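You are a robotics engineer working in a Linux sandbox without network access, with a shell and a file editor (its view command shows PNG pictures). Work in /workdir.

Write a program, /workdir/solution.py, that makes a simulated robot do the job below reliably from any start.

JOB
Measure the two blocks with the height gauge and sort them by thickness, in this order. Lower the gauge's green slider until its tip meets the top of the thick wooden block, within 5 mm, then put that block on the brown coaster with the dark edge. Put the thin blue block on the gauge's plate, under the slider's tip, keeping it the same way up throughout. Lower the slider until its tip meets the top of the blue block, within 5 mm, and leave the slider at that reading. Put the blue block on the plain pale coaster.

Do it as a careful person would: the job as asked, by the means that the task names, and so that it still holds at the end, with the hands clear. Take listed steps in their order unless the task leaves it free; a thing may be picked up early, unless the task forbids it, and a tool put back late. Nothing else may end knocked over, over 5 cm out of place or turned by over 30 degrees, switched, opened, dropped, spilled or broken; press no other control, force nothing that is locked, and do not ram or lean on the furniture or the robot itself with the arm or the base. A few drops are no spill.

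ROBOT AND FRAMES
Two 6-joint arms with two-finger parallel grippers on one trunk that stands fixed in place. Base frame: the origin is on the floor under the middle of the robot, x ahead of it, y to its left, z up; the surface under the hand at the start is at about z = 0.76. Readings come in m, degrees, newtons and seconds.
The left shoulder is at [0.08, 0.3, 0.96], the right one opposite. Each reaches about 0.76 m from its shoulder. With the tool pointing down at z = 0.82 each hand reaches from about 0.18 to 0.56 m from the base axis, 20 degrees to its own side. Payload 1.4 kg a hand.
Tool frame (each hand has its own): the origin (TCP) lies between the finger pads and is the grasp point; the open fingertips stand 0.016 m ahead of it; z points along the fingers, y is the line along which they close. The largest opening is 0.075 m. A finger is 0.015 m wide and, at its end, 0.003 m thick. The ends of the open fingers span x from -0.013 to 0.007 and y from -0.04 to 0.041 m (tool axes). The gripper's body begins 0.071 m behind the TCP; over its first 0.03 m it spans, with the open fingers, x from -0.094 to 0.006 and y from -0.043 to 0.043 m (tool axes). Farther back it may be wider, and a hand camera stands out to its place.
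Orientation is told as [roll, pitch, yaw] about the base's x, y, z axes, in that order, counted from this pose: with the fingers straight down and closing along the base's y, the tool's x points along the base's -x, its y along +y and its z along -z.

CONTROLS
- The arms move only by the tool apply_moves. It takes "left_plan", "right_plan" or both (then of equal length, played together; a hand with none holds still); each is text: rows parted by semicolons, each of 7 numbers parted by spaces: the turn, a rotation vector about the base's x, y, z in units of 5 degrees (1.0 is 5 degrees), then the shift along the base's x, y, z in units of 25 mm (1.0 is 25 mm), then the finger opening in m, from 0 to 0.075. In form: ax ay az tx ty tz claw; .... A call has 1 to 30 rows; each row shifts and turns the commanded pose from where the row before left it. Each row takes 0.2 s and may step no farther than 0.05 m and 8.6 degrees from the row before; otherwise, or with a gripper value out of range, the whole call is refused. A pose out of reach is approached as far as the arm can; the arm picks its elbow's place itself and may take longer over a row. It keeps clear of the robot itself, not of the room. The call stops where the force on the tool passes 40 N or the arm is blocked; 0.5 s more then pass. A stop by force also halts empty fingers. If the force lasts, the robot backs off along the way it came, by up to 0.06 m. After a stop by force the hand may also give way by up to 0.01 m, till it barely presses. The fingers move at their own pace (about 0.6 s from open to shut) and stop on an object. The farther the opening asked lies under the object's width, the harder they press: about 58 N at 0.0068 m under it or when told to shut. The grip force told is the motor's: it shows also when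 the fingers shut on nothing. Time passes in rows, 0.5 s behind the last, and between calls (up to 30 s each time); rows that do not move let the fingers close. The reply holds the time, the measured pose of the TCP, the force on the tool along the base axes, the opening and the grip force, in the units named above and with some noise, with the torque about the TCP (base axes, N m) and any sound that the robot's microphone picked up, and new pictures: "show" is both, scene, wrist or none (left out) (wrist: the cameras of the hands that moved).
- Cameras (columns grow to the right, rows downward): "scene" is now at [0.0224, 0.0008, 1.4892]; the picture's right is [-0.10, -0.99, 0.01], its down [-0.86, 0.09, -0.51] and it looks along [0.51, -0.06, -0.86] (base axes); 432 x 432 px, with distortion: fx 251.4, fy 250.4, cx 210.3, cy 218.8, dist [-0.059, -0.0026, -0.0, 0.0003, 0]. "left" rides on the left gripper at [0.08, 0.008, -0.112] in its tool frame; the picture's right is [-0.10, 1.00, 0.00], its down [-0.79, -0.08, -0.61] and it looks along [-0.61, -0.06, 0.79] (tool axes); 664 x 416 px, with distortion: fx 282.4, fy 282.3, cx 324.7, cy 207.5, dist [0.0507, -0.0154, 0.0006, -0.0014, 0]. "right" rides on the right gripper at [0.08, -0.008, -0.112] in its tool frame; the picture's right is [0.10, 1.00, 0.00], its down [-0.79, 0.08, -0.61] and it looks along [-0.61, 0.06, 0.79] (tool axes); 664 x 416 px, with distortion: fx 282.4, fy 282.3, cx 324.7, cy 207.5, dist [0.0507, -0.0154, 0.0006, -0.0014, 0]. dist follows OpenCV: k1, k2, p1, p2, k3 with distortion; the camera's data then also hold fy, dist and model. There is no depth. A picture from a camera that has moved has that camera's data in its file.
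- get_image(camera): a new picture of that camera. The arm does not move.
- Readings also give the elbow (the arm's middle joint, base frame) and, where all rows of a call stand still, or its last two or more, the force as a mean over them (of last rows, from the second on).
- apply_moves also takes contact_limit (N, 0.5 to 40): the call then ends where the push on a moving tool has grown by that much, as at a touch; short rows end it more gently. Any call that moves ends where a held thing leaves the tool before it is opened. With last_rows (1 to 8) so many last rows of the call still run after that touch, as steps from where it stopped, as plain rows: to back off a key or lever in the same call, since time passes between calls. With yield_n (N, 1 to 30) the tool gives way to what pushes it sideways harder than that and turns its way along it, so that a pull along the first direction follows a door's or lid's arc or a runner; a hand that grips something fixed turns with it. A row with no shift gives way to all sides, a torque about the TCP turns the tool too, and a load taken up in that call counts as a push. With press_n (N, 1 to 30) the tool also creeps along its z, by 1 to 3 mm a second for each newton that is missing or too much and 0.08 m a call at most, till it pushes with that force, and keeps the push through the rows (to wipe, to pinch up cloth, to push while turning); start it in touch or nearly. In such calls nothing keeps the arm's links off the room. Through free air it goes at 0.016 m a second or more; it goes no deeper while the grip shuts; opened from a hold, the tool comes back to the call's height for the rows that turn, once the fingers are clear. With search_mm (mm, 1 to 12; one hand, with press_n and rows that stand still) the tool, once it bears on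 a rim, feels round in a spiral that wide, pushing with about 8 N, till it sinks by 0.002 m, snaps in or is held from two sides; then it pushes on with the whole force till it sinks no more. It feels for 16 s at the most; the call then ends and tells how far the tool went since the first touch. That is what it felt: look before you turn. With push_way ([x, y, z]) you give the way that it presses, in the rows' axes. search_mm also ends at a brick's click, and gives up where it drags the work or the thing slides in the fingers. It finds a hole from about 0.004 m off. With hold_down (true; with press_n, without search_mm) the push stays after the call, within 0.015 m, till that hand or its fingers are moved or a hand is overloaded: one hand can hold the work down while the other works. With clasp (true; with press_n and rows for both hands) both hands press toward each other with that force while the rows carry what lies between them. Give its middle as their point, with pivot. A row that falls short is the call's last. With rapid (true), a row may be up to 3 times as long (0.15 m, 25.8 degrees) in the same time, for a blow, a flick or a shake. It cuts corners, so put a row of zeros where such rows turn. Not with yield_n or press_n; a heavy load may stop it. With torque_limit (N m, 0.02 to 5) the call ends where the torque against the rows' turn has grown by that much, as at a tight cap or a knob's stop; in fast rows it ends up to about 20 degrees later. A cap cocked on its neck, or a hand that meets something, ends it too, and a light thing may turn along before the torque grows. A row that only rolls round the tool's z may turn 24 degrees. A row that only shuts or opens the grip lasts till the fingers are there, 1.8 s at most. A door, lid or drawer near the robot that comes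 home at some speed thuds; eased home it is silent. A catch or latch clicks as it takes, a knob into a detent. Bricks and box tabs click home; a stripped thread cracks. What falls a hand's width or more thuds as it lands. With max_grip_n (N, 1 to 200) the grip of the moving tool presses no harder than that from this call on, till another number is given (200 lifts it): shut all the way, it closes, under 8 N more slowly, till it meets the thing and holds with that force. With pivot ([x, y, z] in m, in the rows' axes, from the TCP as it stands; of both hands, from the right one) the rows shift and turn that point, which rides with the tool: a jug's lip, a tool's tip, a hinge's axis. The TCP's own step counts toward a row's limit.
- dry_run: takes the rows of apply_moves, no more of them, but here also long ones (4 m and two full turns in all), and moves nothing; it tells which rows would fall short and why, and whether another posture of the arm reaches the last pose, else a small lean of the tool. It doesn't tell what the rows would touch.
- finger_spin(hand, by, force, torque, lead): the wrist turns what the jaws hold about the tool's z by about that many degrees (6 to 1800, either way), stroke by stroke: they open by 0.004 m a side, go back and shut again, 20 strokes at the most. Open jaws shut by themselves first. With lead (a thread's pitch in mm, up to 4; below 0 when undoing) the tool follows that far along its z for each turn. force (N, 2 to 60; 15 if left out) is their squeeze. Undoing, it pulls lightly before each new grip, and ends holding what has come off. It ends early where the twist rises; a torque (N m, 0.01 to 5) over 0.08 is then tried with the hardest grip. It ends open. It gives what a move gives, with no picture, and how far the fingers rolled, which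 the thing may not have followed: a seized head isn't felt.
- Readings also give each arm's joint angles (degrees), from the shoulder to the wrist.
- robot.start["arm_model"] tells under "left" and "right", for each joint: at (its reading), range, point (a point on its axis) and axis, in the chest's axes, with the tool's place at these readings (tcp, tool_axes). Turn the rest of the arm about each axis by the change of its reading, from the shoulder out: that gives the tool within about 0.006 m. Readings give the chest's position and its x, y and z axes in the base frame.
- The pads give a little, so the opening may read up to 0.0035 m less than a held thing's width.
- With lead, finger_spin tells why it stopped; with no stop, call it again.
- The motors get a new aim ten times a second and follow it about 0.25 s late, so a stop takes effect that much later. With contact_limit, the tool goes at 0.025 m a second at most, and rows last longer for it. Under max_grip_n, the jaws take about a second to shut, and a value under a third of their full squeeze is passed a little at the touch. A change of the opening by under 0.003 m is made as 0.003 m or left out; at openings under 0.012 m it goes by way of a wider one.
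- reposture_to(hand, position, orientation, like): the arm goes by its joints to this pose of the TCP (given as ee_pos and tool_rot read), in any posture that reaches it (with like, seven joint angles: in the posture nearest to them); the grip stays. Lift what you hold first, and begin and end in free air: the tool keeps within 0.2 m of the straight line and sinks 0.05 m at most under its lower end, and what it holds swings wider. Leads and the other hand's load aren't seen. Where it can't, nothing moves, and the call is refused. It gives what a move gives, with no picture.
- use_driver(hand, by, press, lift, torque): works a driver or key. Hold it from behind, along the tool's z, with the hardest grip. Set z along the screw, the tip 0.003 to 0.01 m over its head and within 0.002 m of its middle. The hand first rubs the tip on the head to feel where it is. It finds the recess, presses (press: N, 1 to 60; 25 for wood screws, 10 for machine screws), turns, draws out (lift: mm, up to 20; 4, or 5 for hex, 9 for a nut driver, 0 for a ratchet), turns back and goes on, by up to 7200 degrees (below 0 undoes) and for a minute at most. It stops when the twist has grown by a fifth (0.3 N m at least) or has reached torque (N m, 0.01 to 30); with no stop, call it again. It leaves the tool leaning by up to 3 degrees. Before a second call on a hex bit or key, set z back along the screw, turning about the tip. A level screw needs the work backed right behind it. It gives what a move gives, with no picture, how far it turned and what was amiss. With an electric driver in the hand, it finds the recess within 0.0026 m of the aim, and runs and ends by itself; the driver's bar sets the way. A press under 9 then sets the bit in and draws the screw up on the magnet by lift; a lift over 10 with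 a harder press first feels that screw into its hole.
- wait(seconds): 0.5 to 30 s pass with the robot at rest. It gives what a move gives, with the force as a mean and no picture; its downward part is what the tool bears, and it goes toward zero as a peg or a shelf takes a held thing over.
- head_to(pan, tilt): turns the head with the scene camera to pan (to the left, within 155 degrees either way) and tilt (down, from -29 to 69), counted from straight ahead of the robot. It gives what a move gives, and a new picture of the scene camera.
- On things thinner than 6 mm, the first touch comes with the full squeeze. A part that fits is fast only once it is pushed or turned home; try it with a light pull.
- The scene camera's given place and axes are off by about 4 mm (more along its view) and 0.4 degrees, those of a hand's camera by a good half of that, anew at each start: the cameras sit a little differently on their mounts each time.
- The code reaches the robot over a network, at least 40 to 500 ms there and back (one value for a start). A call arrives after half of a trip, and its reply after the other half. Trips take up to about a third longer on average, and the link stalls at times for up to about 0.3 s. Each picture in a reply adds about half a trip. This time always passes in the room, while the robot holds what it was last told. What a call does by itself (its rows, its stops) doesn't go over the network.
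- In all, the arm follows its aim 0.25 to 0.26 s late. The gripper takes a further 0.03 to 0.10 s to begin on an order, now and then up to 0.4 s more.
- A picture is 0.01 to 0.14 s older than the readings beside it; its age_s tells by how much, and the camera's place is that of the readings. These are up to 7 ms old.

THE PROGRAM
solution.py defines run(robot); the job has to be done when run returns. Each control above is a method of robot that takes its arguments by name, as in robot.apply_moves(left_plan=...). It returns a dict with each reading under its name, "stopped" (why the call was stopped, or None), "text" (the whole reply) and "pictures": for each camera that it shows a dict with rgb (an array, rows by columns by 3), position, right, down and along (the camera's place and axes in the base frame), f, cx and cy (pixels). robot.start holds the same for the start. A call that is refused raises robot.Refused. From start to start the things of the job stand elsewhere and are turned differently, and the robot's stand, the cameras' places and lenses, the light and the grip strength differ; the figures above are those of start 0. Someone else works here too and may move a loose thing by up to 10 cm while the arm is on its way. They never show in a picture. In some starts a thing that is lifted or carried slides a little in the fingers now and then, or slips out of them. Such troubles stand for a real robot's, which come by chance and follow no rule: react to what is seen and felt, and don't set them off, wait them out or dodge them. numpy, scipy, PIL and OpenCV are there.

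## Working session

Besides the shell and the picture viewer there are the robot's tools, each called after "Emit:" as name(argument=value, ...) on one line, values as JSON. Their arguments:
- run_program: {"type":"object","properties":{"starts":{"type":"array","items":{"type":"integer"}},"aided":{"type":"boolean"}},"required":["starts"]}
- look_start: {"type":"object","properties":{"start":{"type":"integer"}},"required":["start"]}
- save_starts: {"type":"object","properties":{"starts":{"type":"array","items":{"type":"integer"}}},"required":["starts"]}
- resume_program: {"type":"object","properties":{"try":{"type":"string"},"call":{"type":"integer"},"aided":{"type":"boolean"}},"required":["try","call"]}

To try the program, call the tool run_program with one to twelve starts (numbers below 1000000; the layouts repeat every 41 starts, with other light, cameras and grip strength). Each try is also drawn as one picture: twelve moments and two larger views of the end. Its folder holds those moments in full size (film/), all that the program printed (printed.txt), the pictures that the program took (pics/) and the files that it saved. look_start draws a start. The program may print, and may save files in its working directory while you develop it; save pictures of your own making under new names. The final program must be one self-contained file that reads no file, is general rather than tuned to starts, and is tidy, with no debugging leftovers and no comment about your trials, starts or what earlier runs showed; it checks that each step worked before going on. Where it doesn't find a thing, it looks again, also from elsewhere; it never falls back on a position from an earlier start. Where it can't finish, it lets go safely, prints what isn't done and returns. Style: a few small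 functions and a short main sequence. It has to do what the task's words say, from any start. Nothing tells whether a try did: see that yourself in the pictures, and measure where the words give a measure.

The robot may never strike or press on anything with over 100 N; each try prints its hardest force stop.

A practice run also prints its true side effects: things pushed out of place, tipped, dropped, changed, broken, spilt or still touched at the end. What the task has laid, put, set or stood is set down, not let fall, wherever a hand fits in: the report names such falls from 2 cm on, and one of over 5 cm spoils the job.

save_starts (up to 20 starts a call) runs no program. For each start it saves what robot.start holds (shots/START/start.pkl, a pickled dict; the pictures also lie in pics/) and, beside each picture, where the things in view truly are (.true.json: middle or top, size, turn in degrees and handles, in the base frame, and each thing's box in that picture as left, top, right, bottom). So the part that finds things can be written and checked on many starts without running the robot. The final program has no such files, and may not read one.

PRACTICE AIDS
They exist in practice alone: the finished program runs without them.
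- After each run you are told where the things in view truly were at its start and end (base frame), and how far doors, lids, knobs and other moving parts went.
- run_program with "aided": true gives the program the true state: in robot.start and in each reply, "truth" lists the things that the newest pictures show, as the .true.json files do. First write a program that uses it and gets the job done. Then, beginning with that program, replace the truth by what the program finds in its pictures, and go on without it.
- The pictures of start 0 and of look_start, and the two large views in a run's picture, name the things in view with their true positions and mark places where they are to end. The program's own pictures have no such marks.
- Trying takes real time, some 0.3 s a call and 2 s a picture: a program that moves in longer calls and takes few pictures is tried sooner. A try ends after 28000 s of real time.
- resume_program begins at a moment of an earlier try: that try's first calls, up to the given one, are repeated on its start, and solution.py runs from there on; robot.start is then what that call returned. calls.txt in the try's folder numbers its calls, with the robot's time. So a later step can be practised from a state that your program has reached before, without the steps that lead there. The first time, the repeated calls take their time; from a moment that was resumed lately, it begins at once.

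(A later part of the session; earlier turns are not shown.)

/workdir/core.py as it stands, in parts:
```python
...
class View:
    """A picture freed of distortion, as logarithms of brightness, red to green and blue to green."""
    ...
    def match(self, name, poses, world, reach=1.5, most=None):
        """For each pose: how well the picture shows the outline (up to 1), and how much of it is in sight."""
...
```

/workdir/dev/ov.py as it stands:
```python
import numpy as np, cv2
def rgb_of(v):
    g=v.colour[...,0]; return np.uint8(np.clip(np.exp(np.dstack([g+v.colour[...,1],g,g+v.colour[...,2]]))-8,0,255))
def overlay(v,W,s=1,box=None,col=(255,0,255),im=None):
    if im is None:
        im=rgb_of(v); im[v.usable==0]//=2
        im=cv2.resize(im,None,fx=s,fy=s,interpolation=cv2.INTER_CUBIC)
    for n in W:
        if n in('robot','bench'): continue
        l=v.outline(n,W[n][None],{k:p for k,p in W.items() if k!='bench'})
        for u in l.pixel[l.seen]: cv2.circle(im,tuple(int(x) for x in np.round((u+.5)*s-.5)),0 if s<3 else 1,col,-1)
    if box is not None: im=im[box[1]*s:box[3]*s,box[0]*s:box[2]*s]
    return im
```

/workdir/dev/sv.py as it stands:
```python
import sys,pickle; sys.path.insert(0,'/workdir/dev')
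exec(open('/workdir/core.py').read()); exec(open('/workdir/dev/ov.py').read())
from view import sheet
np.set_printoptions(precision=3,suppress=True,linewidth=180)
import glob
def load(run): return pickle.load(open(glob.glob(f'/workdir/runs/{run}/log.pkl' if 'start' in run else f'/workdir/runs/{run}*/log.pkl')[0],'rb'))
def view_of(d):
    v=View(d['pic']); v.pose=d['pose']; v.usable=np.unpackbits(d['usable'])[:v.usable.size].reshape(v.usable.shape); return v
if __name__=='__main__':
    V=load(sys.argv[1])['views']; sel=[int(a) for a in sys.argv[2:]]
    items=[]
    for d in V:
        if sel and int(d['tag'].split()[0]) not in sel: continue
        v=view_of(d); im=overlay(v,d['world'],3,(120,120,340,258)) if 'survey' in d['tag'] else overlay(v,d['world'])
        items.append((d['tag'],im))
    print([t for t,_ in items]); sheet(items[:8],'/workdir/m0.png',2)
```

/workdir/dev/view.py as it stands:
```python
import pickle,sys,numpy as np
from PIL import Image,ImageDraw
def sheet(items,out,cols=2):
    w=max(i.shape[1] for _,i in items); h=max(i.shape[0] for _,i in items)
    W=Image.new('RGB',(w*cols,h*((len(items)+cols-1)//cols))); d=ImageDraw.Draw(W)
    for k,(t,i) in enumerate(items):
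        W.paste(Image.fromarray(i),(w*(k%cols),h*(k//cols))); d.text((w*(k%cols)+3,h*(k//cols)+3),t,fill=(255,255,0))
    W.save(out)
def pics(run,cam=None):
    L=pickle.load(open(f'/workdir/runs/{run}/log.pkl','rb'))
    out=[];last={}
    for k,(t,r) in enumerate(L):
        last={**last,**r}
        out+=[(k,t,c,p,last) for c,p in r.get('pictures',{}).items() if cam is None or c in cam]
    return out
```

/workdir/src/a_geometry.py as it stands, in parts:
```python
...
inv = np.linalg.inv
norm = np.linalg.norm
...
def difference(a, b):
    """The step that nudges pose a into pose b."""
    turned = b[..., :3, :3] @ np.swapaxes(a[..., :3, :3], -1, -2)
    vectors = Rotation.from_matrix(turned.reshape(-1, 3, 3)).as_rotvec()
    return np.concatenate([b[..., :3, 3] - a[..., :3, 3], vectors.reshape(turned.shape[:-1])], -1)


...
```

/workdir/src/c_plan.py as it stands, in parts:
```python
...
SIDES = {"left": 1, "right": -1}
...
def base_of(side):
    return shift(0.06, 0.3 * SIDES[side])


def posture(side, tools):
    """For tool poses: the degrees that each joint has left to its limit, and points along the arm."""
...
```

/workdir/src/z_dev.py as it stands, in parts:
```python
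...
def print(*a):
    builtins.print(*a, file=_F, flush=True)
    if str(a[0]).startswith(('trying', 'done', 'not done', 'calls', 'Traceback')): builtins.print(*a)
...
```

View /workdir/m0.png

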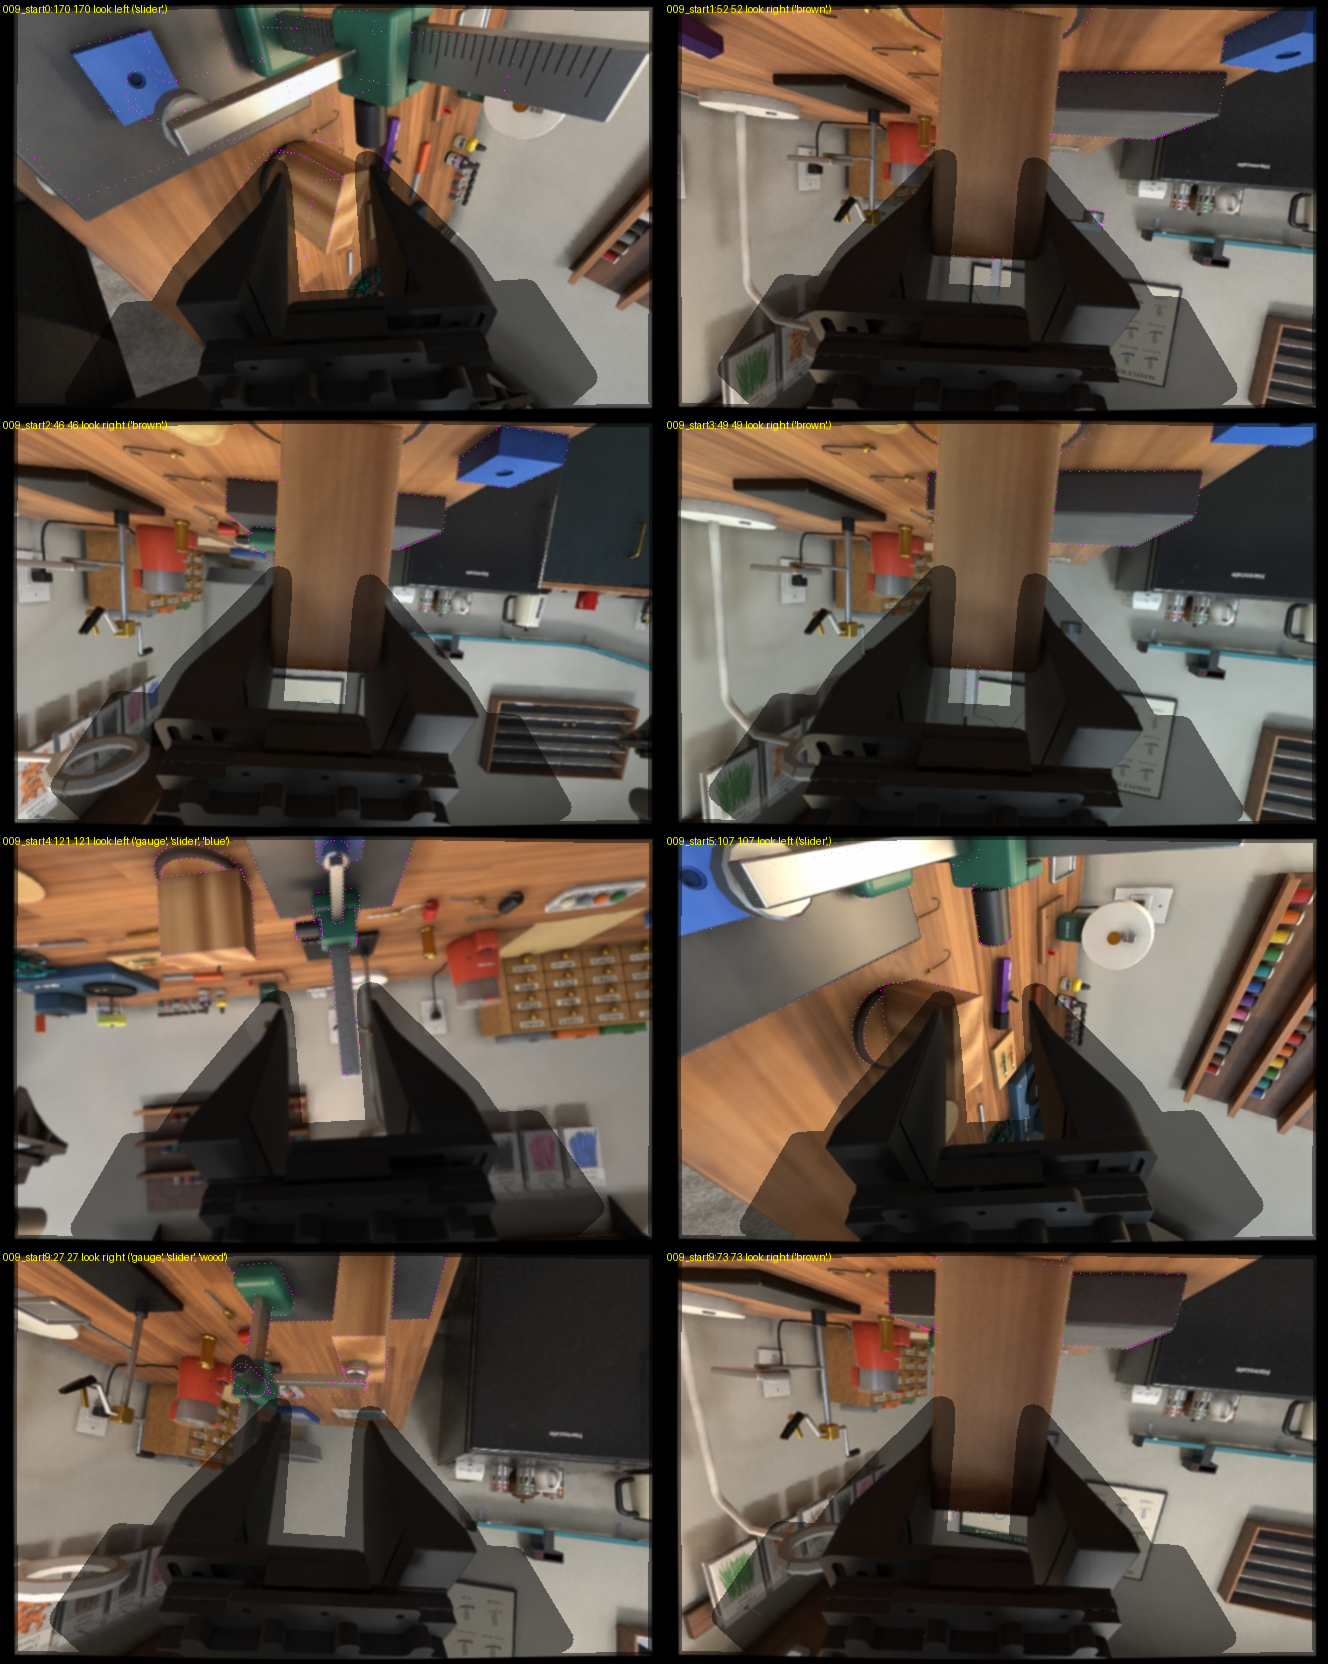

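```bash
cd /workdir; python - <<'E'
import pickle; st=pickle.load(open('shots/0/start.pkl','rb')); import pprint; pprint.pprint(st['arm_model']['left'],width=200,compact=True)
E
cat > /tmp/em.py <<'E'
import sys; sys.path.insert(0,'/workdir/dev')
from sv import *
np.set_printoptions(precision=1,suppress=True,linewidth=180)
def axes(side,tool):
    _,links=posture(side,tool[None]); _,wrist,kn,_,el=links[0]; sh=base_of(side)[:3,3]+[0,0,.96]
    o=(wrist-sh)*[1,1,0]; o/=norm(o); ac=np.cross([0,0,1],o); pv=(links[0,0]-wrist)/.05
    P=[sh,sh+.02*o,el,kn,wrist,wrist]; A=[np.array([0,0,1.]),ac,ac,ac,pv,tool[:3,2]]
    return np.array([np.r_[np.cross(a,tool[:3,3]-p),a] for p,a in zip(P,A)]).T
def H(model,side,R):
    r=R[:3,:3]; Z=np.zeros((3,3)); I=np.eye(3)
    base=np.block([[I],[Z]]); tool=np.block([[r,Z],[Z,r]])
    if model==0: return tool*np.r_[[.012]*3,[.04]*3]
    if model==1: return np.hstack([base*.008,tool*np.r_[[.008]*3,[.04]*3]])
    return np.hstack([base*.008,tool*np.r_[[.003]*3,[.005]*3],axes(side,R)*np.radians([1,1,1,1.5,1.5,1.5])])
tot={0:[],1:[],2:[]}
for run in sorted(glob.glob('/workdir/runs/00[89]*')):
    V=load(run.split('/')[-1])['views']
    for side in SIDES:
        S=[]
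        for d in V:
            b=d['before']
            if not b or b['side']!=side or (b['held'] and b['held'][0]=='wood'): continue
            v=view_of(d); sc=v.match('gauge',d['world']['gauge'][None],d['world'])
            if sc[0][0]<.42: continue
            v0=View(d['pic']); tool=d['pose']@inv(v0.pose)@b['reading']
            if S and min(norm(difference(x[0],b['reading'])) for x in S)<.1: continue
            S.append((b['reading'],difference(b['reading'],tool)))
        if len(S)<2: continue
        o=''
        for m in range(3):
            N=np.diag(np.r_[[.002]*3,[.008]*3]**2); n=H(m,side,S[0][0]).shape[1]; x=np.zeros(n); P=np.eye(n); e=[]
            for R,z in S:
                h=H(m,side,R); y=z-h@x; e.append((norm(y[:3])*1000,np.degrees(norm(y[3:]))))
                if m==0: P=np.eye(n)
                K=P@h.T@inv(h@P@h.T+N); x=x+K@y; P=P-K@h@P
            tot[m]+=e[1:]; o+=' | '+' '.join('%.0f/%.1f'%q for q in e[m>0:])
        print(run[14:],side[0],o)
for m in tot: print(m,np.sqrt(np.mean(np.square(tot[m]),0)),np.max(tot[m],0))
E
python /tmp/em.py
```

```text
{'at': [0.31, -51.81, 0.0, 164.59, 28.5, 90.8, -15.33],
 'axis': [[0.0006, 0.0056, -1.0], [0.0054, 1.0, 0.0056], [0.0, 0.0, 0.0], [0.0054, 1.0, 0.0056], [0.0054, 1.0, 0.0056], [0.7799, -0.0078, 0.6259], [-0.626, -0.0149, 0.7797]],
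 'point': [[0.0595, 0.2954, -0.0392], [0.0795, 0.295, 0.0017], [0.0795, 0.295, 0.0017], [-0.1281, 0.2952, 0.1648], [0.1211, 0.2941, 0.1254], [0.1982, 0.2939, 0.0924], [0.1895, 0.2947, 0.0402]],
 'range': [[-148.0, 173.0], [-88.0, 118.0], [0.0, 0.0], [2.0, 175.0], [-88.0, 88.0], [2.0, 178.0], [-118.0, 118.0]],
 'slides': [False, False, False, False, False, False, False],
 'tcp': [0.2384, 0.3086, -0.0883],
 'tool_axes': [[-0.753, 0.2719, -0.5993], [0.2031, 0.9622, 0.1814], [0.626, 0.0149, -0.7797]]}
008_start6 r  | 13/3.7 6/1.8 9/1.0 1/1.7 5/2.4 | 1/1.8 4/0.2 3/1.7 6/1.7 | 3/0.4 3/0.6 5/0.9 6/2.1
008_start8 l  | 8/2.4 5/2.4 7/0.7 1/0.4 7/0.9 3/2.6 | 6/2.4 6/1.3 2/0.6 2/1.0 4/1.9 | 9/0.5 4/0.7 3/0.9 1/0.1 2/0.3
009_start0 l  | 24/5.6 11/2.2 8/3.8 12/3.5 6/1.5 8/0.8 4/1.0 | 12/2.2 12/3.2 8/1.8 2/1.5 7/0.7 4/0.6 | 11/0.5 11/3.8 5/0.7 4/0.9 4/0.9 3/0.7
009_start0 r  | 13/3.4 8/3.0 13/2.1 | 5/3.0 6/0.8 | 4/0.9 4/0.6
009_start1 r  | 15/4.4 9/2.4 9/2.3 5/1.0 1/0.6 | 4/2.4 3/1.2 3/1.1 2/1.2 | 3/0.4 2/0.3 2/0.8 2/0.7
009_start2 r  | 5/2.9 2/0.2 2/0.7 3/1.0 5/0.6 | 3/0.2 3/0.6 3/0.8 2/0.3 | 5/0.8 2/0.3 3/1.0 3/0.4
009_start3 r  | 17/6.1 15/4.9 18/4.5 8/2.0 14/2.9 | 9/4.9 7/2.2 5/2.6 9/2.2 | 4/0.7 4/0.1 3/0.7 10/2.0
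009_start4 l  | 11/3.1 7/1.3 19/3.1 | 7/1.3 8/3.2 | 5/1.1 4/0.7
009_start4 r  | 27/5.9 23/5.1 23/5.0 | 16/5.1 7/2.8 | 7/1.1 1/0.6
009_start5 l  | 17/2.8 12/2.3 13/2.6 26/2.3 25/2.6 | 8/2.3 4/1.6 6/2.7 1/1.2 | 4/0.5 2/0.7 6/0.7 2/0.4
009_start5 r  | 17/1.2 9/0.5 10/0.5 22/3.6 | 7/0.5 6/0.7 4/3.4 | 6/1.1 5/0.8 5/1.0
009_start7 l  | 12/3.2 4/0.8 2/0.3 21/3.6 | 5/0.8 2/0.4 15/3.5 | 6/0.6 1/0.5 3/0.6
009_start7 r  | 9/2.6 4/0.8 3/0.5 | 3/0.8 1/0.3 | 4/0.6 1/0.5
009_start9 r  | 5/0.9 4/1.0 9/0.7 2/1.0 1/0.6 | 3/1.0 7/0.4 5/1.0 4/0.1 | 2/0.9 7/0.4 4/0.9 4/0.1
0 [11.4  2.3] [25.6  5.1]
1 [6.3 2. ] [16.3  5.1]
2 [4.8 1. ] [11.2  3.8]
```

```bash
cd /workdir; python - <<'E'
import pickle
L=pickle.load(open('runs/009_start9/log.pkl','rb'))['log']; last=None
for n,(k,kw,r) in enumerate(L,1):
    for x in r.get('truth') or []:
        if x['name']=='gauge slider':
            c=x['centre'][:2]
            if c!=last: print(n,c,x['now']); last=c
E
sed -n 4,32p runs/009_start9/detail.txt | cut -c1-170; python dev/lead.py 009_start9 14 26 | cut -c1-150; grep -h 'took slider' -A4 runs/009_start[1-7]/detail.txt | grep -v TRUTH | grep took
```

```text
1 [0.721, -0.021] 0.0015
20 [0.722, -0.021] 0.015
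24 [0.723, -0.021] 0.0149
38 [0.723, -0.02] 0.015
39 [0.724, -0.02] 0.015
40 [0.726, -0.02] 0.015
41 [0.727, -0.019] 0.015
46 [0.728, -0.019] 0.015
[5] t=11 survey ga(673 48 760 -45) wo(665 49 795 46) bl(474 -140 760 -58) br(593 -98 760 -44) pa(343 -216 760 -45) rd 106.0 | ga 0.72/0.80 sl 0.72/0.90 wo 0.72/0.98 bl 0.
  plan slide right [ 0.2  1.  -0.2] [ 95.  -45.   25.5] 0.44768483324506453
    [6] travel right to [571.4 -43.8 981.4] off [-1.5 -2.9  2.7] [ 0.5 -0.5 -0.8]
  [7] look right ('gauge', 'slider', 'wood') -> True E [-1.8  4.3  2.9] [ 0.1 -0.4  0.8] | ga 0.60/0.45 sl 0.63/0.71 wo 0.56/0.87 bl 0.00/0.00 br 0.00/0.00 pa 0.00/0.00
        ga(673 48 760 -45) wo(664 48 795 45) bl(474 -140 760 -58) br(593 -98 760 -44) pa(343 -216 760 -45) rd 108.3 
    [9] travel right to [656.1 -87.1 940.7] off [-0.4  1.6  4.6] [ 0.1 -0.3 -0.5]
  [10] look right ('slider',) -> True E [-3.2  4.4 -0.3] [0.1 0.4 1.5] | ga 0.34/0.37 sl 0.60/0.66 wo 0.84/1.00 bl 0.00/0.00 br 0.00/0.00 pa 0.00/0.00
        ga(673 48 760 -45) wo(665 48 795 45) bl(474 -140 760 -58) br(593 -98 760 -44) pa(343 -216 760 -45) rd 108.3 
    [12] go off [ 0.4  0.1 -0.1] [-0.1 -0.1  0. ]
    [13] go off [ 0.6 -0.3  0.5] [-0.2 -0.2  0.3]
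      TRUTH reading 106.5
      TRUTH reading 102.2
      TRUTH reading 99.2
    [16] go off [-1.7 -0.7 -7.2] [-0.3  1.4 -0.3]
      TRUTH reading 100.4
  [17] took slider right width 19.0 off [-1.3  0.1 -7.1] [ 0.2  1.4 -0.4]
      TRUTH reading 95.0
    [23] pressed True at [708.8 -51.2 916.1]
  [25] slid ga(673 48 760 -45) wo(665 48 795 45) bl(474 -140 760 -58) br(593 -98 760 -44) pa(343 -216 760 -45) rd 102.7
    [26] travel right to [571.4 -43.8 981.4] off [ 0.5 -3.9 12.8] [-0.5 -1.8  0.1]
  [27] look right ('gauge', 'slider', 'wood') -> False E [-0.5  5.8  1.3] [ 0.7 -0.4  1.2] | ga 0.58/0.44 sl 0.39/0.84 wo 0.57/0.85 bl 0.00/0.00 br 0.00/0.00 pa 0.00/0.00
        ga(673 48 760 -45) wo(664 48 795 46) bl(474 -140 760 -58) br(593 -98 760 -44) pa(343 -216 760 -45) rd 102.9 
trying again: the gauge does not look as expected
    [28] travel right to [ 200. -500. 1020.] off [ 2.2  1.  -1.3] [ 0.3  0.  -0.2]
[29] t=62 survey ga(674 48 760 -44) wo(666 49 795 46) bl(474 -140 760 -58) br(593 -98 760 -44) pa(343 -216 760 -45) rd 92.0 | ga 0.71/0.80 sl 0.72/0.81 wo 0.72/0.97 bl 0.
  plan slide right [ 0.2  1.  -0.2] [ 95.  -45.   25.5] 0.45372383436787195
    [30] travel right to [573.  -43.3 981.4] off [-1.  -0.3  2.5] [ 0.3  0.  -0.2]
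  [31] look right ('gauge', 'slider', 'wood') -> True E [-2.1  5.6  3. ] [ 0.5 -0.4  1. ] | ga 0.60/0.45 sl 0.62/0.81 wo 0.59/0.84 bl 0.00/0.00 br 0.00/0.00 pa 0.00/0.00
        ga(674 48 760 -44) wo(666 49 795 46) bl(474 -140 760 -58) br(593 -98 760 -44) pa(343 -216 760 -45) rd 94.5 
14 r 2 cmd [ 5.9  4.7 -2. ] moved [ 4.1  4.3 -3.3] lead [ 2.6  1.9 -6.2] [ 0.1  0.2 -0.4] F [-15.2  -6.2   3.2] w 45.0 
15 r 1 cmd [1.8 0.4 1.3] moved [ 0.   0.  -3.7] lead [ 4.4  2.3 -1.2] [ 0.6 -1.  -0.2] F [-13.6  -6.5   1.5] w 44.7 
16 r 1 cmd [1.8 0.4 5. ] moved [ 0.1 -0.3 -2.2] lead [6.1 3.1 6. ] [ 1.  -2.4  0.1] F [-15.1  -5.9  -0.1] w 44.7 
17 r 1 cmd [0. 0. 0.] moved [0.3 0.8 0. ] lead [5.8 2.3 6. ] [ 0.4 -2.4  0.2] F [-15.2  -4.9   1.9] w 19.0 
18 r 3 cmd [  0.    0.  -13.4] moved [ 0.2 -0.3 -5.9] lead [ 5.6  2.6 -1.4] [ 0.4 -2.6  0.3] F [-12.1  -5.1   4.4] w 19.0 
19 r 2 cmd [ 0.  0. -5.] moved [ 0.2 -0.2 -0.5] lead [ 5.4  2.8 -5.9] [ 0.3 -2.5  0.3] F [-15.3  -6.1   6.2] w 19.0 
20 r 2 cmd [-0.2  0.2 -5. ] moved [ 0.8  0.9 -0.4] lead [  4.4   2.1 -10.5] [ 0.1 -2.   0.1] F [-18.6  -6.9   8.2] w 19.0 
21 r 2 cmd [-1.  -0.7 -5. ] moved [ 0.1  0.1 -0.2] lead [  3.3   1.3 -15.3] [-0.2 -1.3 -0. ] F [-16.6  -7.    7.2] w 19.0 
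22 r 2 cmd [-1.1 -0.8 -5. ] moved [ 0.1 -0.3 -0.1] lead [  2.1   0.8 -20.2] [-0.6 -0.5 -0.1] F [-15.9  -6.7   7.8] w 19.0 
23 r 3 cmd [-2.1 -0.8 20.2] moved [ 0.1 -0.8  1.5] lead [-0.1  0.7 -1.5] [-0.   0.  -0.1] F [-7.1 -2.2  0.9] w 19.0 
24 r 1 cmd [0. 0. 0.] moved [-2.   0.9 -4.3] lead [ 1.9 -0.2  2.8] [ 0.1 -1.  -0.4] F [-1.2 -0.6  0.8] w 45.0 
25 r 10 cmd [-52.2 -36.5  13.2] moved [-50.6 -34.4   6.7] lead [ 0.4 -2.3  9.3] [ 0.1 -1.2  0.2] F [ 5.6  1.7 -2.2] w 45.0 
26 r 13 cmd [-87.6  40.2  59.6] moved [-87.1  36.3  72.5] lead [-0.2  1.7 -3.6] [ 0.1  0.6 -0.2] F [-6.6 -3.3 -2.6] w 45.0 
  [17] took slider right width 19.3 off [ 0.3 -0.5 -1.6] [-0.   0.3  0.1]
  [17] took slider right width 19.4 off [ 1.  -1.1  0.5] [-0.2 -0.  -0.3]
  [17] took slider right width 19.2 off [ 0.1  0.1 -1.8] [-0.1  0.2  0.1]
  [16] took slider right width 19.4 off [ 0.7 -0.3 -0.6] [-0.   0.2 -0.1]
  [111] took slider left width 18.3 off [-0.9  0.4 -0.2] [ 0.2  0.1 -0.1]
  [134] took slider left width 18.0 off [-0.8  0.7 -2. ] [ 0.5  0.6 -0. ]
  [159] took slider left width 18.0 off [-0.8  1.3 -1.6] [ 0.2  0.7 -0.2]
  [181] took slider left width 18.3 off [-1.2  1.  -1.5] [ 0.6  0.5 -0.3]
  [203] took slider left width 18.0 off [-2.5  2.3 -3. ] [0.7 0.9 0. ]
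  [224] took slider left width 18.0 off [-1.9  1.7 -3.9] [ 0.7  0.8 -0.1]
  [15] took slider right width 19.1 off [1.8 0.3 1.3] [ 0.1 -0.6 -0.2]
  [124] took slider left width 18.5 off [ 0.9 -1.5  1.1] [-0.1 -0.2 -0.1]
  [16] took slider right width 19.2 off [ 2.4 -0.4  2. ] [ 0.5 -0.6 -0.3]
  [108] took slider left width 18.6 off [ 1.1 -0.1  0.8] [-0.1  0.1  0.2]
```

```bash
cd /workdir && cat build.sh && wc -l src/*.py && cat src/a_geometry.py
```

```text
#!/bin/bash
cd /workdir; cat src/[a-e]_*.py > core.py
if [ "$1" = final ]; then cp core.py solution.py; else cat core.py src/z_dev.py > solution.py; fi
python -c "import ast;ast.parse(open('/workdir/solution.py').read())"; wc -l core.py
  154 src/a_geometry.py
  183 src/b_vision.py
  240 src/c_plan.py
   92 src/d_arm.py
  260 src/e_job.py
   70 src/z_dev.py
  999 total
"""Measure two blocks with a height gauge and sort them onto their coasters.

The things are known by shape and colour only; their places come from the pictures.
Poses are 4 x 4 matrices in the base frame, lengths are in m.
"""
from collections import namedtuple

import cv2
import numpy as np
from scipy.ndimage import map_coordinates
from scipy.spatial.transform import Rotation

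rng = np.random.default_rng(0)
inv = np.linalg.inv
norm = np.linalg.norm


class Trouble(Exception):
    """A step did not go as planned; the robot may let go, look again and retry."""


# ---------------------------------------------------------------- geometry

def shift(x=0.0, y=0.0, z=0.0):
    pose = np.tile(np.eye(4), np.broadcast(x, y, z).shape + (1, 1))
    pose[..., 0, 3], pose[..., 1, 3], pose[..., 2, 3] = x, y, z
    return pose


def spin(vectors):
    """Poses that turn by rotation vectors (radians)."""
    pose = shift(np.zeros(np.shape(vectors)[:-1]))
    matrices = Rotation.from_rotvec(np.reshape(vectors, (-1, 3))).as_matrix()
    pose[..., :3, :3] = matrices.reshape(pose[..., :3, :3].shape)
    return pose


def turn(axis, degrees):
    return spin(np.radians(degrees)[..., None] * np.eye(3)["xyz".index(axis)])


def nudged(pose, step):
    """The pose shifted by step[:3] and turned about its own origin by step[3:], in base axes."""
    result = spin(step[..., 3:]) @ pose
    result[..., :3, 3] = pose[..., :3, 3] + step[..., :3]
    return result


def difference(a, b):
    """The step that nudges pose a into pose b."""
    turned = b[..., :3, :3] @ np.swapaxes(a[..., :3, :3], -1, -2)
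    vectors = Rotation.from_matrix(turned.reshape(-1, 3, 3)).as_rotvec()
    return np.concatenate([b[..., :3, 3] - a[..., :3, 3], vectors.reshape(turned.shape[:-1])], -1)


def transform(pose, points):
    return points @ np.swapaxes(pose[..., :3, :3], -1, -2) + pose[..., None, :3, 3]


def heading(pose):
    return np.degrees(np.arctan2(pose[..., 1, 0], pose[..., 0, 0]))


def apart(a, b):
    return norm(a[..., :2, 3] - b[..., :2, 3], axis=-1)


def grid(*axes):
    return [values.ravel() for values in np.meshgrid(*axes, indexing="ij")]


def anneal(cost, start, spread, count, rounds):
    """Random search: keep the best tenth and scatter round it, closer each round."""
    best = np.atleast_2d(start)
    for k in range(rounds):
        scatter = rng.normal(size=(count, len(spread))) * spread * 0.6 ** k
        tried = np.vstack([best, best[rng.integers(len(best), size=count)] + scatter])
        best = tried[np.argsort(cost(tried, k))[:max(count // 25, 3)]]
    return best[0]


# ---------------------------------------------------------------- the things

# The step in (brightness, red, blue) from outside an outline to inside it, and a weight for any step.
GREEN, BLUE, GREY = (0, -2.5, 0, 0), (0, -1.2, 1.2, 0), (0, -1.5, 1.5, 1)
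DARK, LIGHT, PALE = (-4, 0, 0, 0), (4, 0, 0, 0), (3, -4, 0, 0)
WOOD, ANY = (0, 1.5, -1.5, 2.5), (0, 0, 0, 3)


class Part:
    """A box, or a cylinder round the given axis, in the frame of its thing."""

    def __init__(self, x, y, z, tone=ANY, axis=None, bevel=0.0):
        self.centre, self.half = np.mean([x, y, z], 1), np.ptp([x, y, z], axis=1) / 2
        self.tone, self.axis, self.bevel = tone, axis, bevel

    def distance(self, points):
        offsets = [np.abs(points[..., k] - self.centre[k]) for k in range(3)]
        if self.axis is not None:
            offsets[self.axis - 1] = np.hypot(offsets[self.axis - 1], offsets[self.axis - 2])
        x, y, z = (offset - half for offset, half in zip(offsets, self.half))
        return np.maximum(np.maximum(x, y), z)

    def hides(self, eye, points):
        rays = eye - points + 1e-9
        ends = [(self.centre + side * (self.half - 0.0015 - self.bevel / 2) - points) / rays for side in (-1, 1)]
        enter, leave = np.minimum(*ends).max(-1), np.maximum(*ends).min(-1)
        return (enter < leave) & (leave > 0) & (enter < 1)

    def edges(self):
        """Rows of: a point on an edge, the normals of its two faces, the tone, the bevel."""
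        sides = 4 if self.axis is None else 24
        order = np.roll([0, 1, 2], 0 if self.axis is None else self.axis + 1)
        ring = lambda k, z=0: np.array([np.cos(2 * np.pi * k / sides), np.sin(2 * np.pi * k / sides), z])[order]
        size = (self.half - self.bevel) * np.array([*[1 / np.cos(np.pi / sides)] * 2, 1])[order]
        up, rows = np.array([0, 0, 1.0])[order], []
        for k in range(sides):
            lines = [(ring(k - 0.5, z), ring(k + 0.5, z), z * up) for z in (-1, 1)]
            for a, b, normal in lines + [(ring(k + 0.5, -1), ring(k + 0.5, 1), ring(k + 1))]:
                count = int(np.ceil(norm((b - a) * size) / 0.007))
                rows += [[*(self.centre + (a + (b - a) * (i + 0.5) / count) * size), *ring(k), *normal,
                          *self.tone, self.bevel] for i in range(count)]
        return np.array(rows)


def disc(radius, z, tone=ANY):
    return Part((-radius, radius), (-radius, radius), z, tone, axis=2)


BENCH, PLATE = 0.76, 0.035
HEIGHT = {"wood": 0.095, "blue": 0.016, "brown": 0.010, "pale": 0.008}
WIDTH = {"wood": 0.045, "blue": 0.042, "slider": 0.020}
RADIUS = {"brown": 0.050, "pale": 0.045}
SYMMETRY = {"gauge": 360, "wood": 180, "blue": 90, "brown": 1, "pale": 1}
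# The gauge's origin is under its tip and x points to the column; the slider's origin is the tip.
SHAPES = {
    "gauge": [Part((-0.075, 0.145), (-0.08, 0.08), (0, PLATE), GREY, bevel=0.002),
              Part((0.085, 0.135), (-0.029, 0.029), (PLATE, 0.06), GREEN, bevel=0.006),
              Part((0.1055, 0.1155), (-0.012, 0.012), (0.055, 0.26))],
    "slider": [Part((0.088, 0.1205), (-0.0215, 0.0215), (0.0055, 0.0455), GREEN, bevel=0.002),
               Part((0.085, 0.105), (-0.052, -0.02), (0.0155, 0.0355), axis=1),
               Part((-0.01, 0.09), (-0.006, 0.006), (0.0135, 0.0235)),
               disc(0.012, (0, 0.0135))],
    "blue": [Part((-0.021, 0.021), (-0.021, 0.021), (0, HEIGHT["blue"]), BLUE, bevel=0.0005)],
    "wood": [Part((-0.05, 0.05), (-0.0225, 0.0225), (0, HEIGHT["wood"]), WOOD, bevel=0.001)],
    "brown": [disc(RADIUS["brown"], (0, HEIGHT["brown"]), DARK), disc(0.043, (HEIGHT["brown"],) * 2, LIGHT)],
    "pale": [disc(RADIUS["pale"], (0, HEIGHT["pale"]), None), disc(RADIUS["pale"], (HEIGHT["pale"],) * 2, PALE)],
    "robot": [Part((-0.08, 0.16), (-0.41, 0.41), (0.6, 0.895)),
              Part((0, 0.12), (-0.36, -0.24), (0.89, 1.0)), Part((0, 0.12), (0.24, 0.36), (0.89, 1.0))],
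}
EDGES = {name: np.vstack([part.edges() for part in parts if part.tone]) for name, parts in SHAPES.items()}
# In the gauge's frame: the bench, and room for the low and the tall things at its back.
SHAPES["bench"] = [Part((-2, 2), (-2, 2), (-1, 0)), Part((0.19, 2), (-2, 2), (-1, 0.005)),
                   Part((0.26, 2), (-2, 2), (-1, 0.2))]
```

```bash
cd /workdir && cat src/b_vision.py
```

```text
def resting(world, name, x, y, yaw):
    """Poses of a thing that stands at these places, on whatever is under it."""
    poses = shift(x, y, BENCH) @ turn("z", yaw)
    if name in ("wood", "blue"):
        for coaster in set(RADIUS) & set(world):
            poses[..., 2, 3] += HEIGHT[coaster] * (apart(poses, world[coaster]) < RADIUS[coaster])
        local = (inv(world["gauge"]) @ poses)[..., :3, 3]
        poses[..., 2, 3] += PLATE * (SHAPES["gauge"][0].distance(local + [0, 0, 0.001]) < 0)
    return poses


# ---------------------------------------------------------------- seeing

Outline = namedtuple("Outline", "index pixel normal tone point slope seen")
# A point of each thing, the weights of (red, blue) there and the least sum that its colour gives.
HUES = {"gauge": ((0.11, 0, 0.055), (-1, -0.3), 0.13), "blue": ((0, 0, 0.012), (-1, 1), 0.12),
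        "wood": ((0, 0, 0.05), (1, -1), 0.3), "brown": ((0, 0, 0.01), (1, -1), 0.25),
        "pale": ((0, 0, 0.008), (1, -1), 0.2)}


class View:
    """A picture freed of distortion, as logarithms of brightness, red to green and blue to green."""

    def __init__(self, picture):
        self.f, self.centre = picture["f"], np.array([picture["cx"], picture["cy"]]) - 0.5
        lens = lambda fy: np.array([[self.f, 0, self.centre[0]], [0, fy, self.centre[1]], [0, 0, 1]])
        flat = lambda image: cv2.undistort(image, lens(picture.get("fy", self.f)),
                                           np.array(picture.get("dist", [0] * 5), float), None, lens(self.f))
        red, green, blue = cv2.split(np.log(cv2.GaussianBlur(flat(np.float32(picture["rgb"])), (0, 0), 0.7) + 8))
        self.colour = np.dstack([green, red - green, blue - green])
        self.usable = cv2.erode(np.uint8(flat(np.ones_like(green)) > 0.99), np.ones((7, 7)), borderValue=0)
        self.pose = shift(*picture["position"])
        self.pose[:3, :3] = Rotation.from_matrix(np.c_[picture["right"], picture["down"], picture["along"]]).as_matrix()

    def pixels(self, points):
        """Where points of the camera's frame show."""
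        return points[..., :2] / np.maximum(points[..., 2:], 1e-3) * self.f + self.centre

    def at(self, image, pixels):
        column, row = np.moveaxis(np.clip(np.rint(pixels), 0, np.array(image.shape[1::-1]) - 1).astype(int), -1, 0)
        return image[row, column]

    def blank(self, points):
        """Leave out the patch that a convex body covers."""
        hull = cv2.convexHull(np.int32(self.pixels(transform(inv(self.pose), points))))
        cv2.fillConvexPoly(self.usable, hull, 0)
        cv2.polylines(self.usable, [hull], True, 0, 20)

    def outline(self, name, poses, world, most=None):
        """Points on the silhouette that a thing has at each of the poses, behind the things of the world.

        The wood looks much like the bench, so the creases from its light top to its dark sides count too.
        """
        edges = EDGES[name][::1 + len(EDGES[name]) // most] if most else EDGES[name]
        local = inv(self.pose) @ poses
        eyes = inv(local)[:, :3, 3]
        first, second = (eyes @ n.T > (n * edges[:, :3]).sum(1) for n in (edges[:, 3:6], edges[:, 6:9]))
        crease = first & second & (edges[:, 8] > 0) & (name == "wood")
        index, k = np.nonzero((first != second) | crease)
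        tone = np.where(crease[index, k, None], DARK, edges[k, 9:13])
        along = np.cross(edges[:, 3:6], edges[:, 6:9])
        out = np.cross(along[k], eyes[index] - edges[k, :3]) * np.where(first[index, k], 1, -1)[:, None]
        out /= norm(out, axis=1, keepdims=True)
        axes = local[index, :3, :3]
        point = np.einsum("nij,nj->ni", axes, edges[k, :3] + out * edges[k, 13:]) + local[index, :3, 3]
        out = np.einsum("nij,nj->ni", axes, out)
        out /= norm(out[:, :2], axis=1, keepdims=True)
        pixel = self.pixels(point)
        seen = (point[:, 2] > 0.03) & (self.at(self.usable, pixel) > 0)
        slope = out @ self.pose[:3, :3].T * self.f / point[:, 2:]
        point = transform(self.pose, point)
        for other, pose in world.items():
            eye, points = (inv(pose) @ self.pose)[:3, 3], transform(inv(pose), point)
            for part in SHAPES[other]:
                if part.axis is None:
                    seen &= ~part.hides(eye, points)
        return Outline(index, pixel, out[:, :2], tone, point, slope, seen)

    def match(self, name, poses, world, reach=1.5, most=None):
        """For each pose: how well the picture shows the outline (up to 1), and how much of it is in sight."""
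        line = self.outline(name, poses, world, most)
        inside, outside = (self.at(self.colour, line.pixel + side * reach * line.normal) for side in (-1, 1))
        total = lambda weights: np.bincount(line.index, weights, len(poses))
        share = total(line.seen) / np.maximum(total(None), 1)
        agreed = np.tanh(contrast(inside - outside, line.tone)).clip(-0.5) * line.seen
        if name in ("wood", "pale"):
            agreed *= coloured(name, inside)
        return total(agreed) / (0.8 * total(line.seen) + 0.2 * total(None) + 1e-6), share

    def offsets(self, line, span):
        """How far along its normal each outline point is from the picture's edge, and how clear that edge is."""
        steps = np.arange(-span - 1, span + 1.1, 0.5)
        where = line.pixel[:, None] + steps[:, None] * line.normal[:, None]
        colours = np.stack([map_coordinates(layer, [where[..., 1], where[..., 0]], order=1, mode="nearest")
                            for layer in cv2.split(self.colour)], -1)
        steps, strength = steps[2:-2], contrast(colours[:, :-4] - colours[:, 4:], line.tone[:, None])
        best = (strength * np.exp(-0.5 * (steps / span) ** 2)).argmax(1)
        clear = np.clip(2 * strength[np.arange(len(best)), best] - 0.3, 0, 1)
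        return steps[best], clear * line.seen * self.at(self.usable, where).min(1)


def contrast(step, tone):
    return (step * tone[..., :3]).sum(-1) + norm(step, axis=-1) * tone[..., 3]


def without(world, *names):
    return {name: pose for name, pose in world.items() if name not in names}


def coloured(name, colours):
    return colours[..., 1:] @ HUES[name][1] > HUES[name][2]


def guesses(view, name, near, radius):
    """Random places (x, y, yaw) of a thing at which it would cover a pixel of its colour."""
    pixels = np.argwhere(coloured(name, view.colour) & (view.usable > 0))[:, ::-1]
    pixels = pixels[rng.integers(max(len(pixels), 1), size=100000 * (len(pixels) > 0))]
    rays = np.c_[(pixels - view.centre) / view.f, np.ones(len(pixels))] @ view.pose[:3, :3].T
    (ahead, _, height), yaw = HUES[name][0], rng.uniform(-np.pi, np.pi, len(rays))
    height = BENCH + height + PLATE * (name in WIDTH) * rng.integers(2, size=len(rays))
    ranges = (height - view.pose[2, 3]) / rays[:, 2]
    spots = view.pose[:2, 3] + rays[:, :2] * ranges[:, None] - ahead * np.c_[np.cos(yaw), np.sin(yaw)]
    return np.c_[spots, np.degrees(yaw)][(ranges > 0) & (norm(spots - near[:2, 3], axis=1) < radius)][:12000]


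def impossible(world, name, poses):
    """Whether a thing would be inside another one, or among those at the back of the bench."""
    taken = [part.distance((inv(world[other]) @ poses @ shift(z=0.004))[:, :3, 3]) < -0.002
             for other in world for part in SHAPES[other]]
    if name in RADIUS:
        taken += [apart(poses, world[other]) < 0.08 for other in RADIUS if other in world]
    return np.any(taken, 0)


def search(view, world, name, near, radius):
    """The resting pose within the radius that the picture supports best."""
    others = without(world, name, "slider" if name == "gauge" else name)
    places = np.vstack([guesses(view, name, near, radius), [*near[:2, 3], heading(near)]])
    pixel_size = norm(view.pose[:3, 3] - near[:3, 3]) / view.f

    def cost(places, level):
        poses = resting(others, name, *places.T)
        reach = max(1.5, 0.003 / pixel_size * 0.6 ** (level + 1))
        return impossible(others, name, poses) - view.match(name, poses, others if level >= 0 else {}, reach, 150)[0]

    best = anneal(cost, places[np.argsort(cost(places, -1))[:100]], np.array([0.004, 0.004, 8]), 500, 5)
    period = SYMMETRY[name]
    return resting(others, name, *best[:2], heading(near) + (best[2] - heading(near) + period / 2) % period - period / 2)


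def align(view, world, names, pivot, spread):
    """The step about the pivot that brings the outlines of the named things onto the picture."""
    def cost(steps, level):
        moves, reach = nudged(pivot, steps) @ inv(pivot), max(7 * 0.6 ** level, 1.5)
        matches = (view.match(name, moves @ world[name], {}, reach, 250) for name in names)
        return 0.01 * ((steps / (spread + 1e-9)) ** 2).sum(1) - sum(score * np.sqrt(share) for score, share in matches)

    return anneal(cost, np.zeros(6), spread, 600, 6)


def refine(view, world, spreads, pivot=None):
    """Move the named things, and the camera about the pivot, until the outlines lie on the picture's edges."""
    names = list(spreads)
    spread, moved = np.concatenate([spreads[name] for name in names]), np.zeros(6 * len(names))
    for span in (6, 5, 4, 3, 2, 2):
        stiffness, pull = np.eye(len(spread)), -moved
        for thing in set(names) & set(world):
            line = view.outline(thing, world[thing][None], world)
            offset, weight = view.offsets(line, span)
            weight *= 0.3 / (1 + (3 * offset / span) ** 2)
            lever = lambda pose: np.c_[line.slope, np.cross(line.point - pose[:3, 3], line.slope)]
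            slopes = np.hstack([-lever(pivot) if name == "camera" else lever(world[name]) * (name == thing)
                                for name in names]) * spread
            stiffness, pull = stiffness + slopes.T @ (slopes * weight[:, None]), pull + slopes.T @ (weight * offset)
        change = np.linalg.solve(stiffness, pull)
        moved += change
        for name, step in zip(names, (change * spread).reshape(-1, 6)):
            if name == "camera":
                view.pose, pivot = nudged(pivot, step) @ inv(pivot) @ view.pose, nudged(pivot, step)
            else:
                world[name] = nudged(world[name], step)
```

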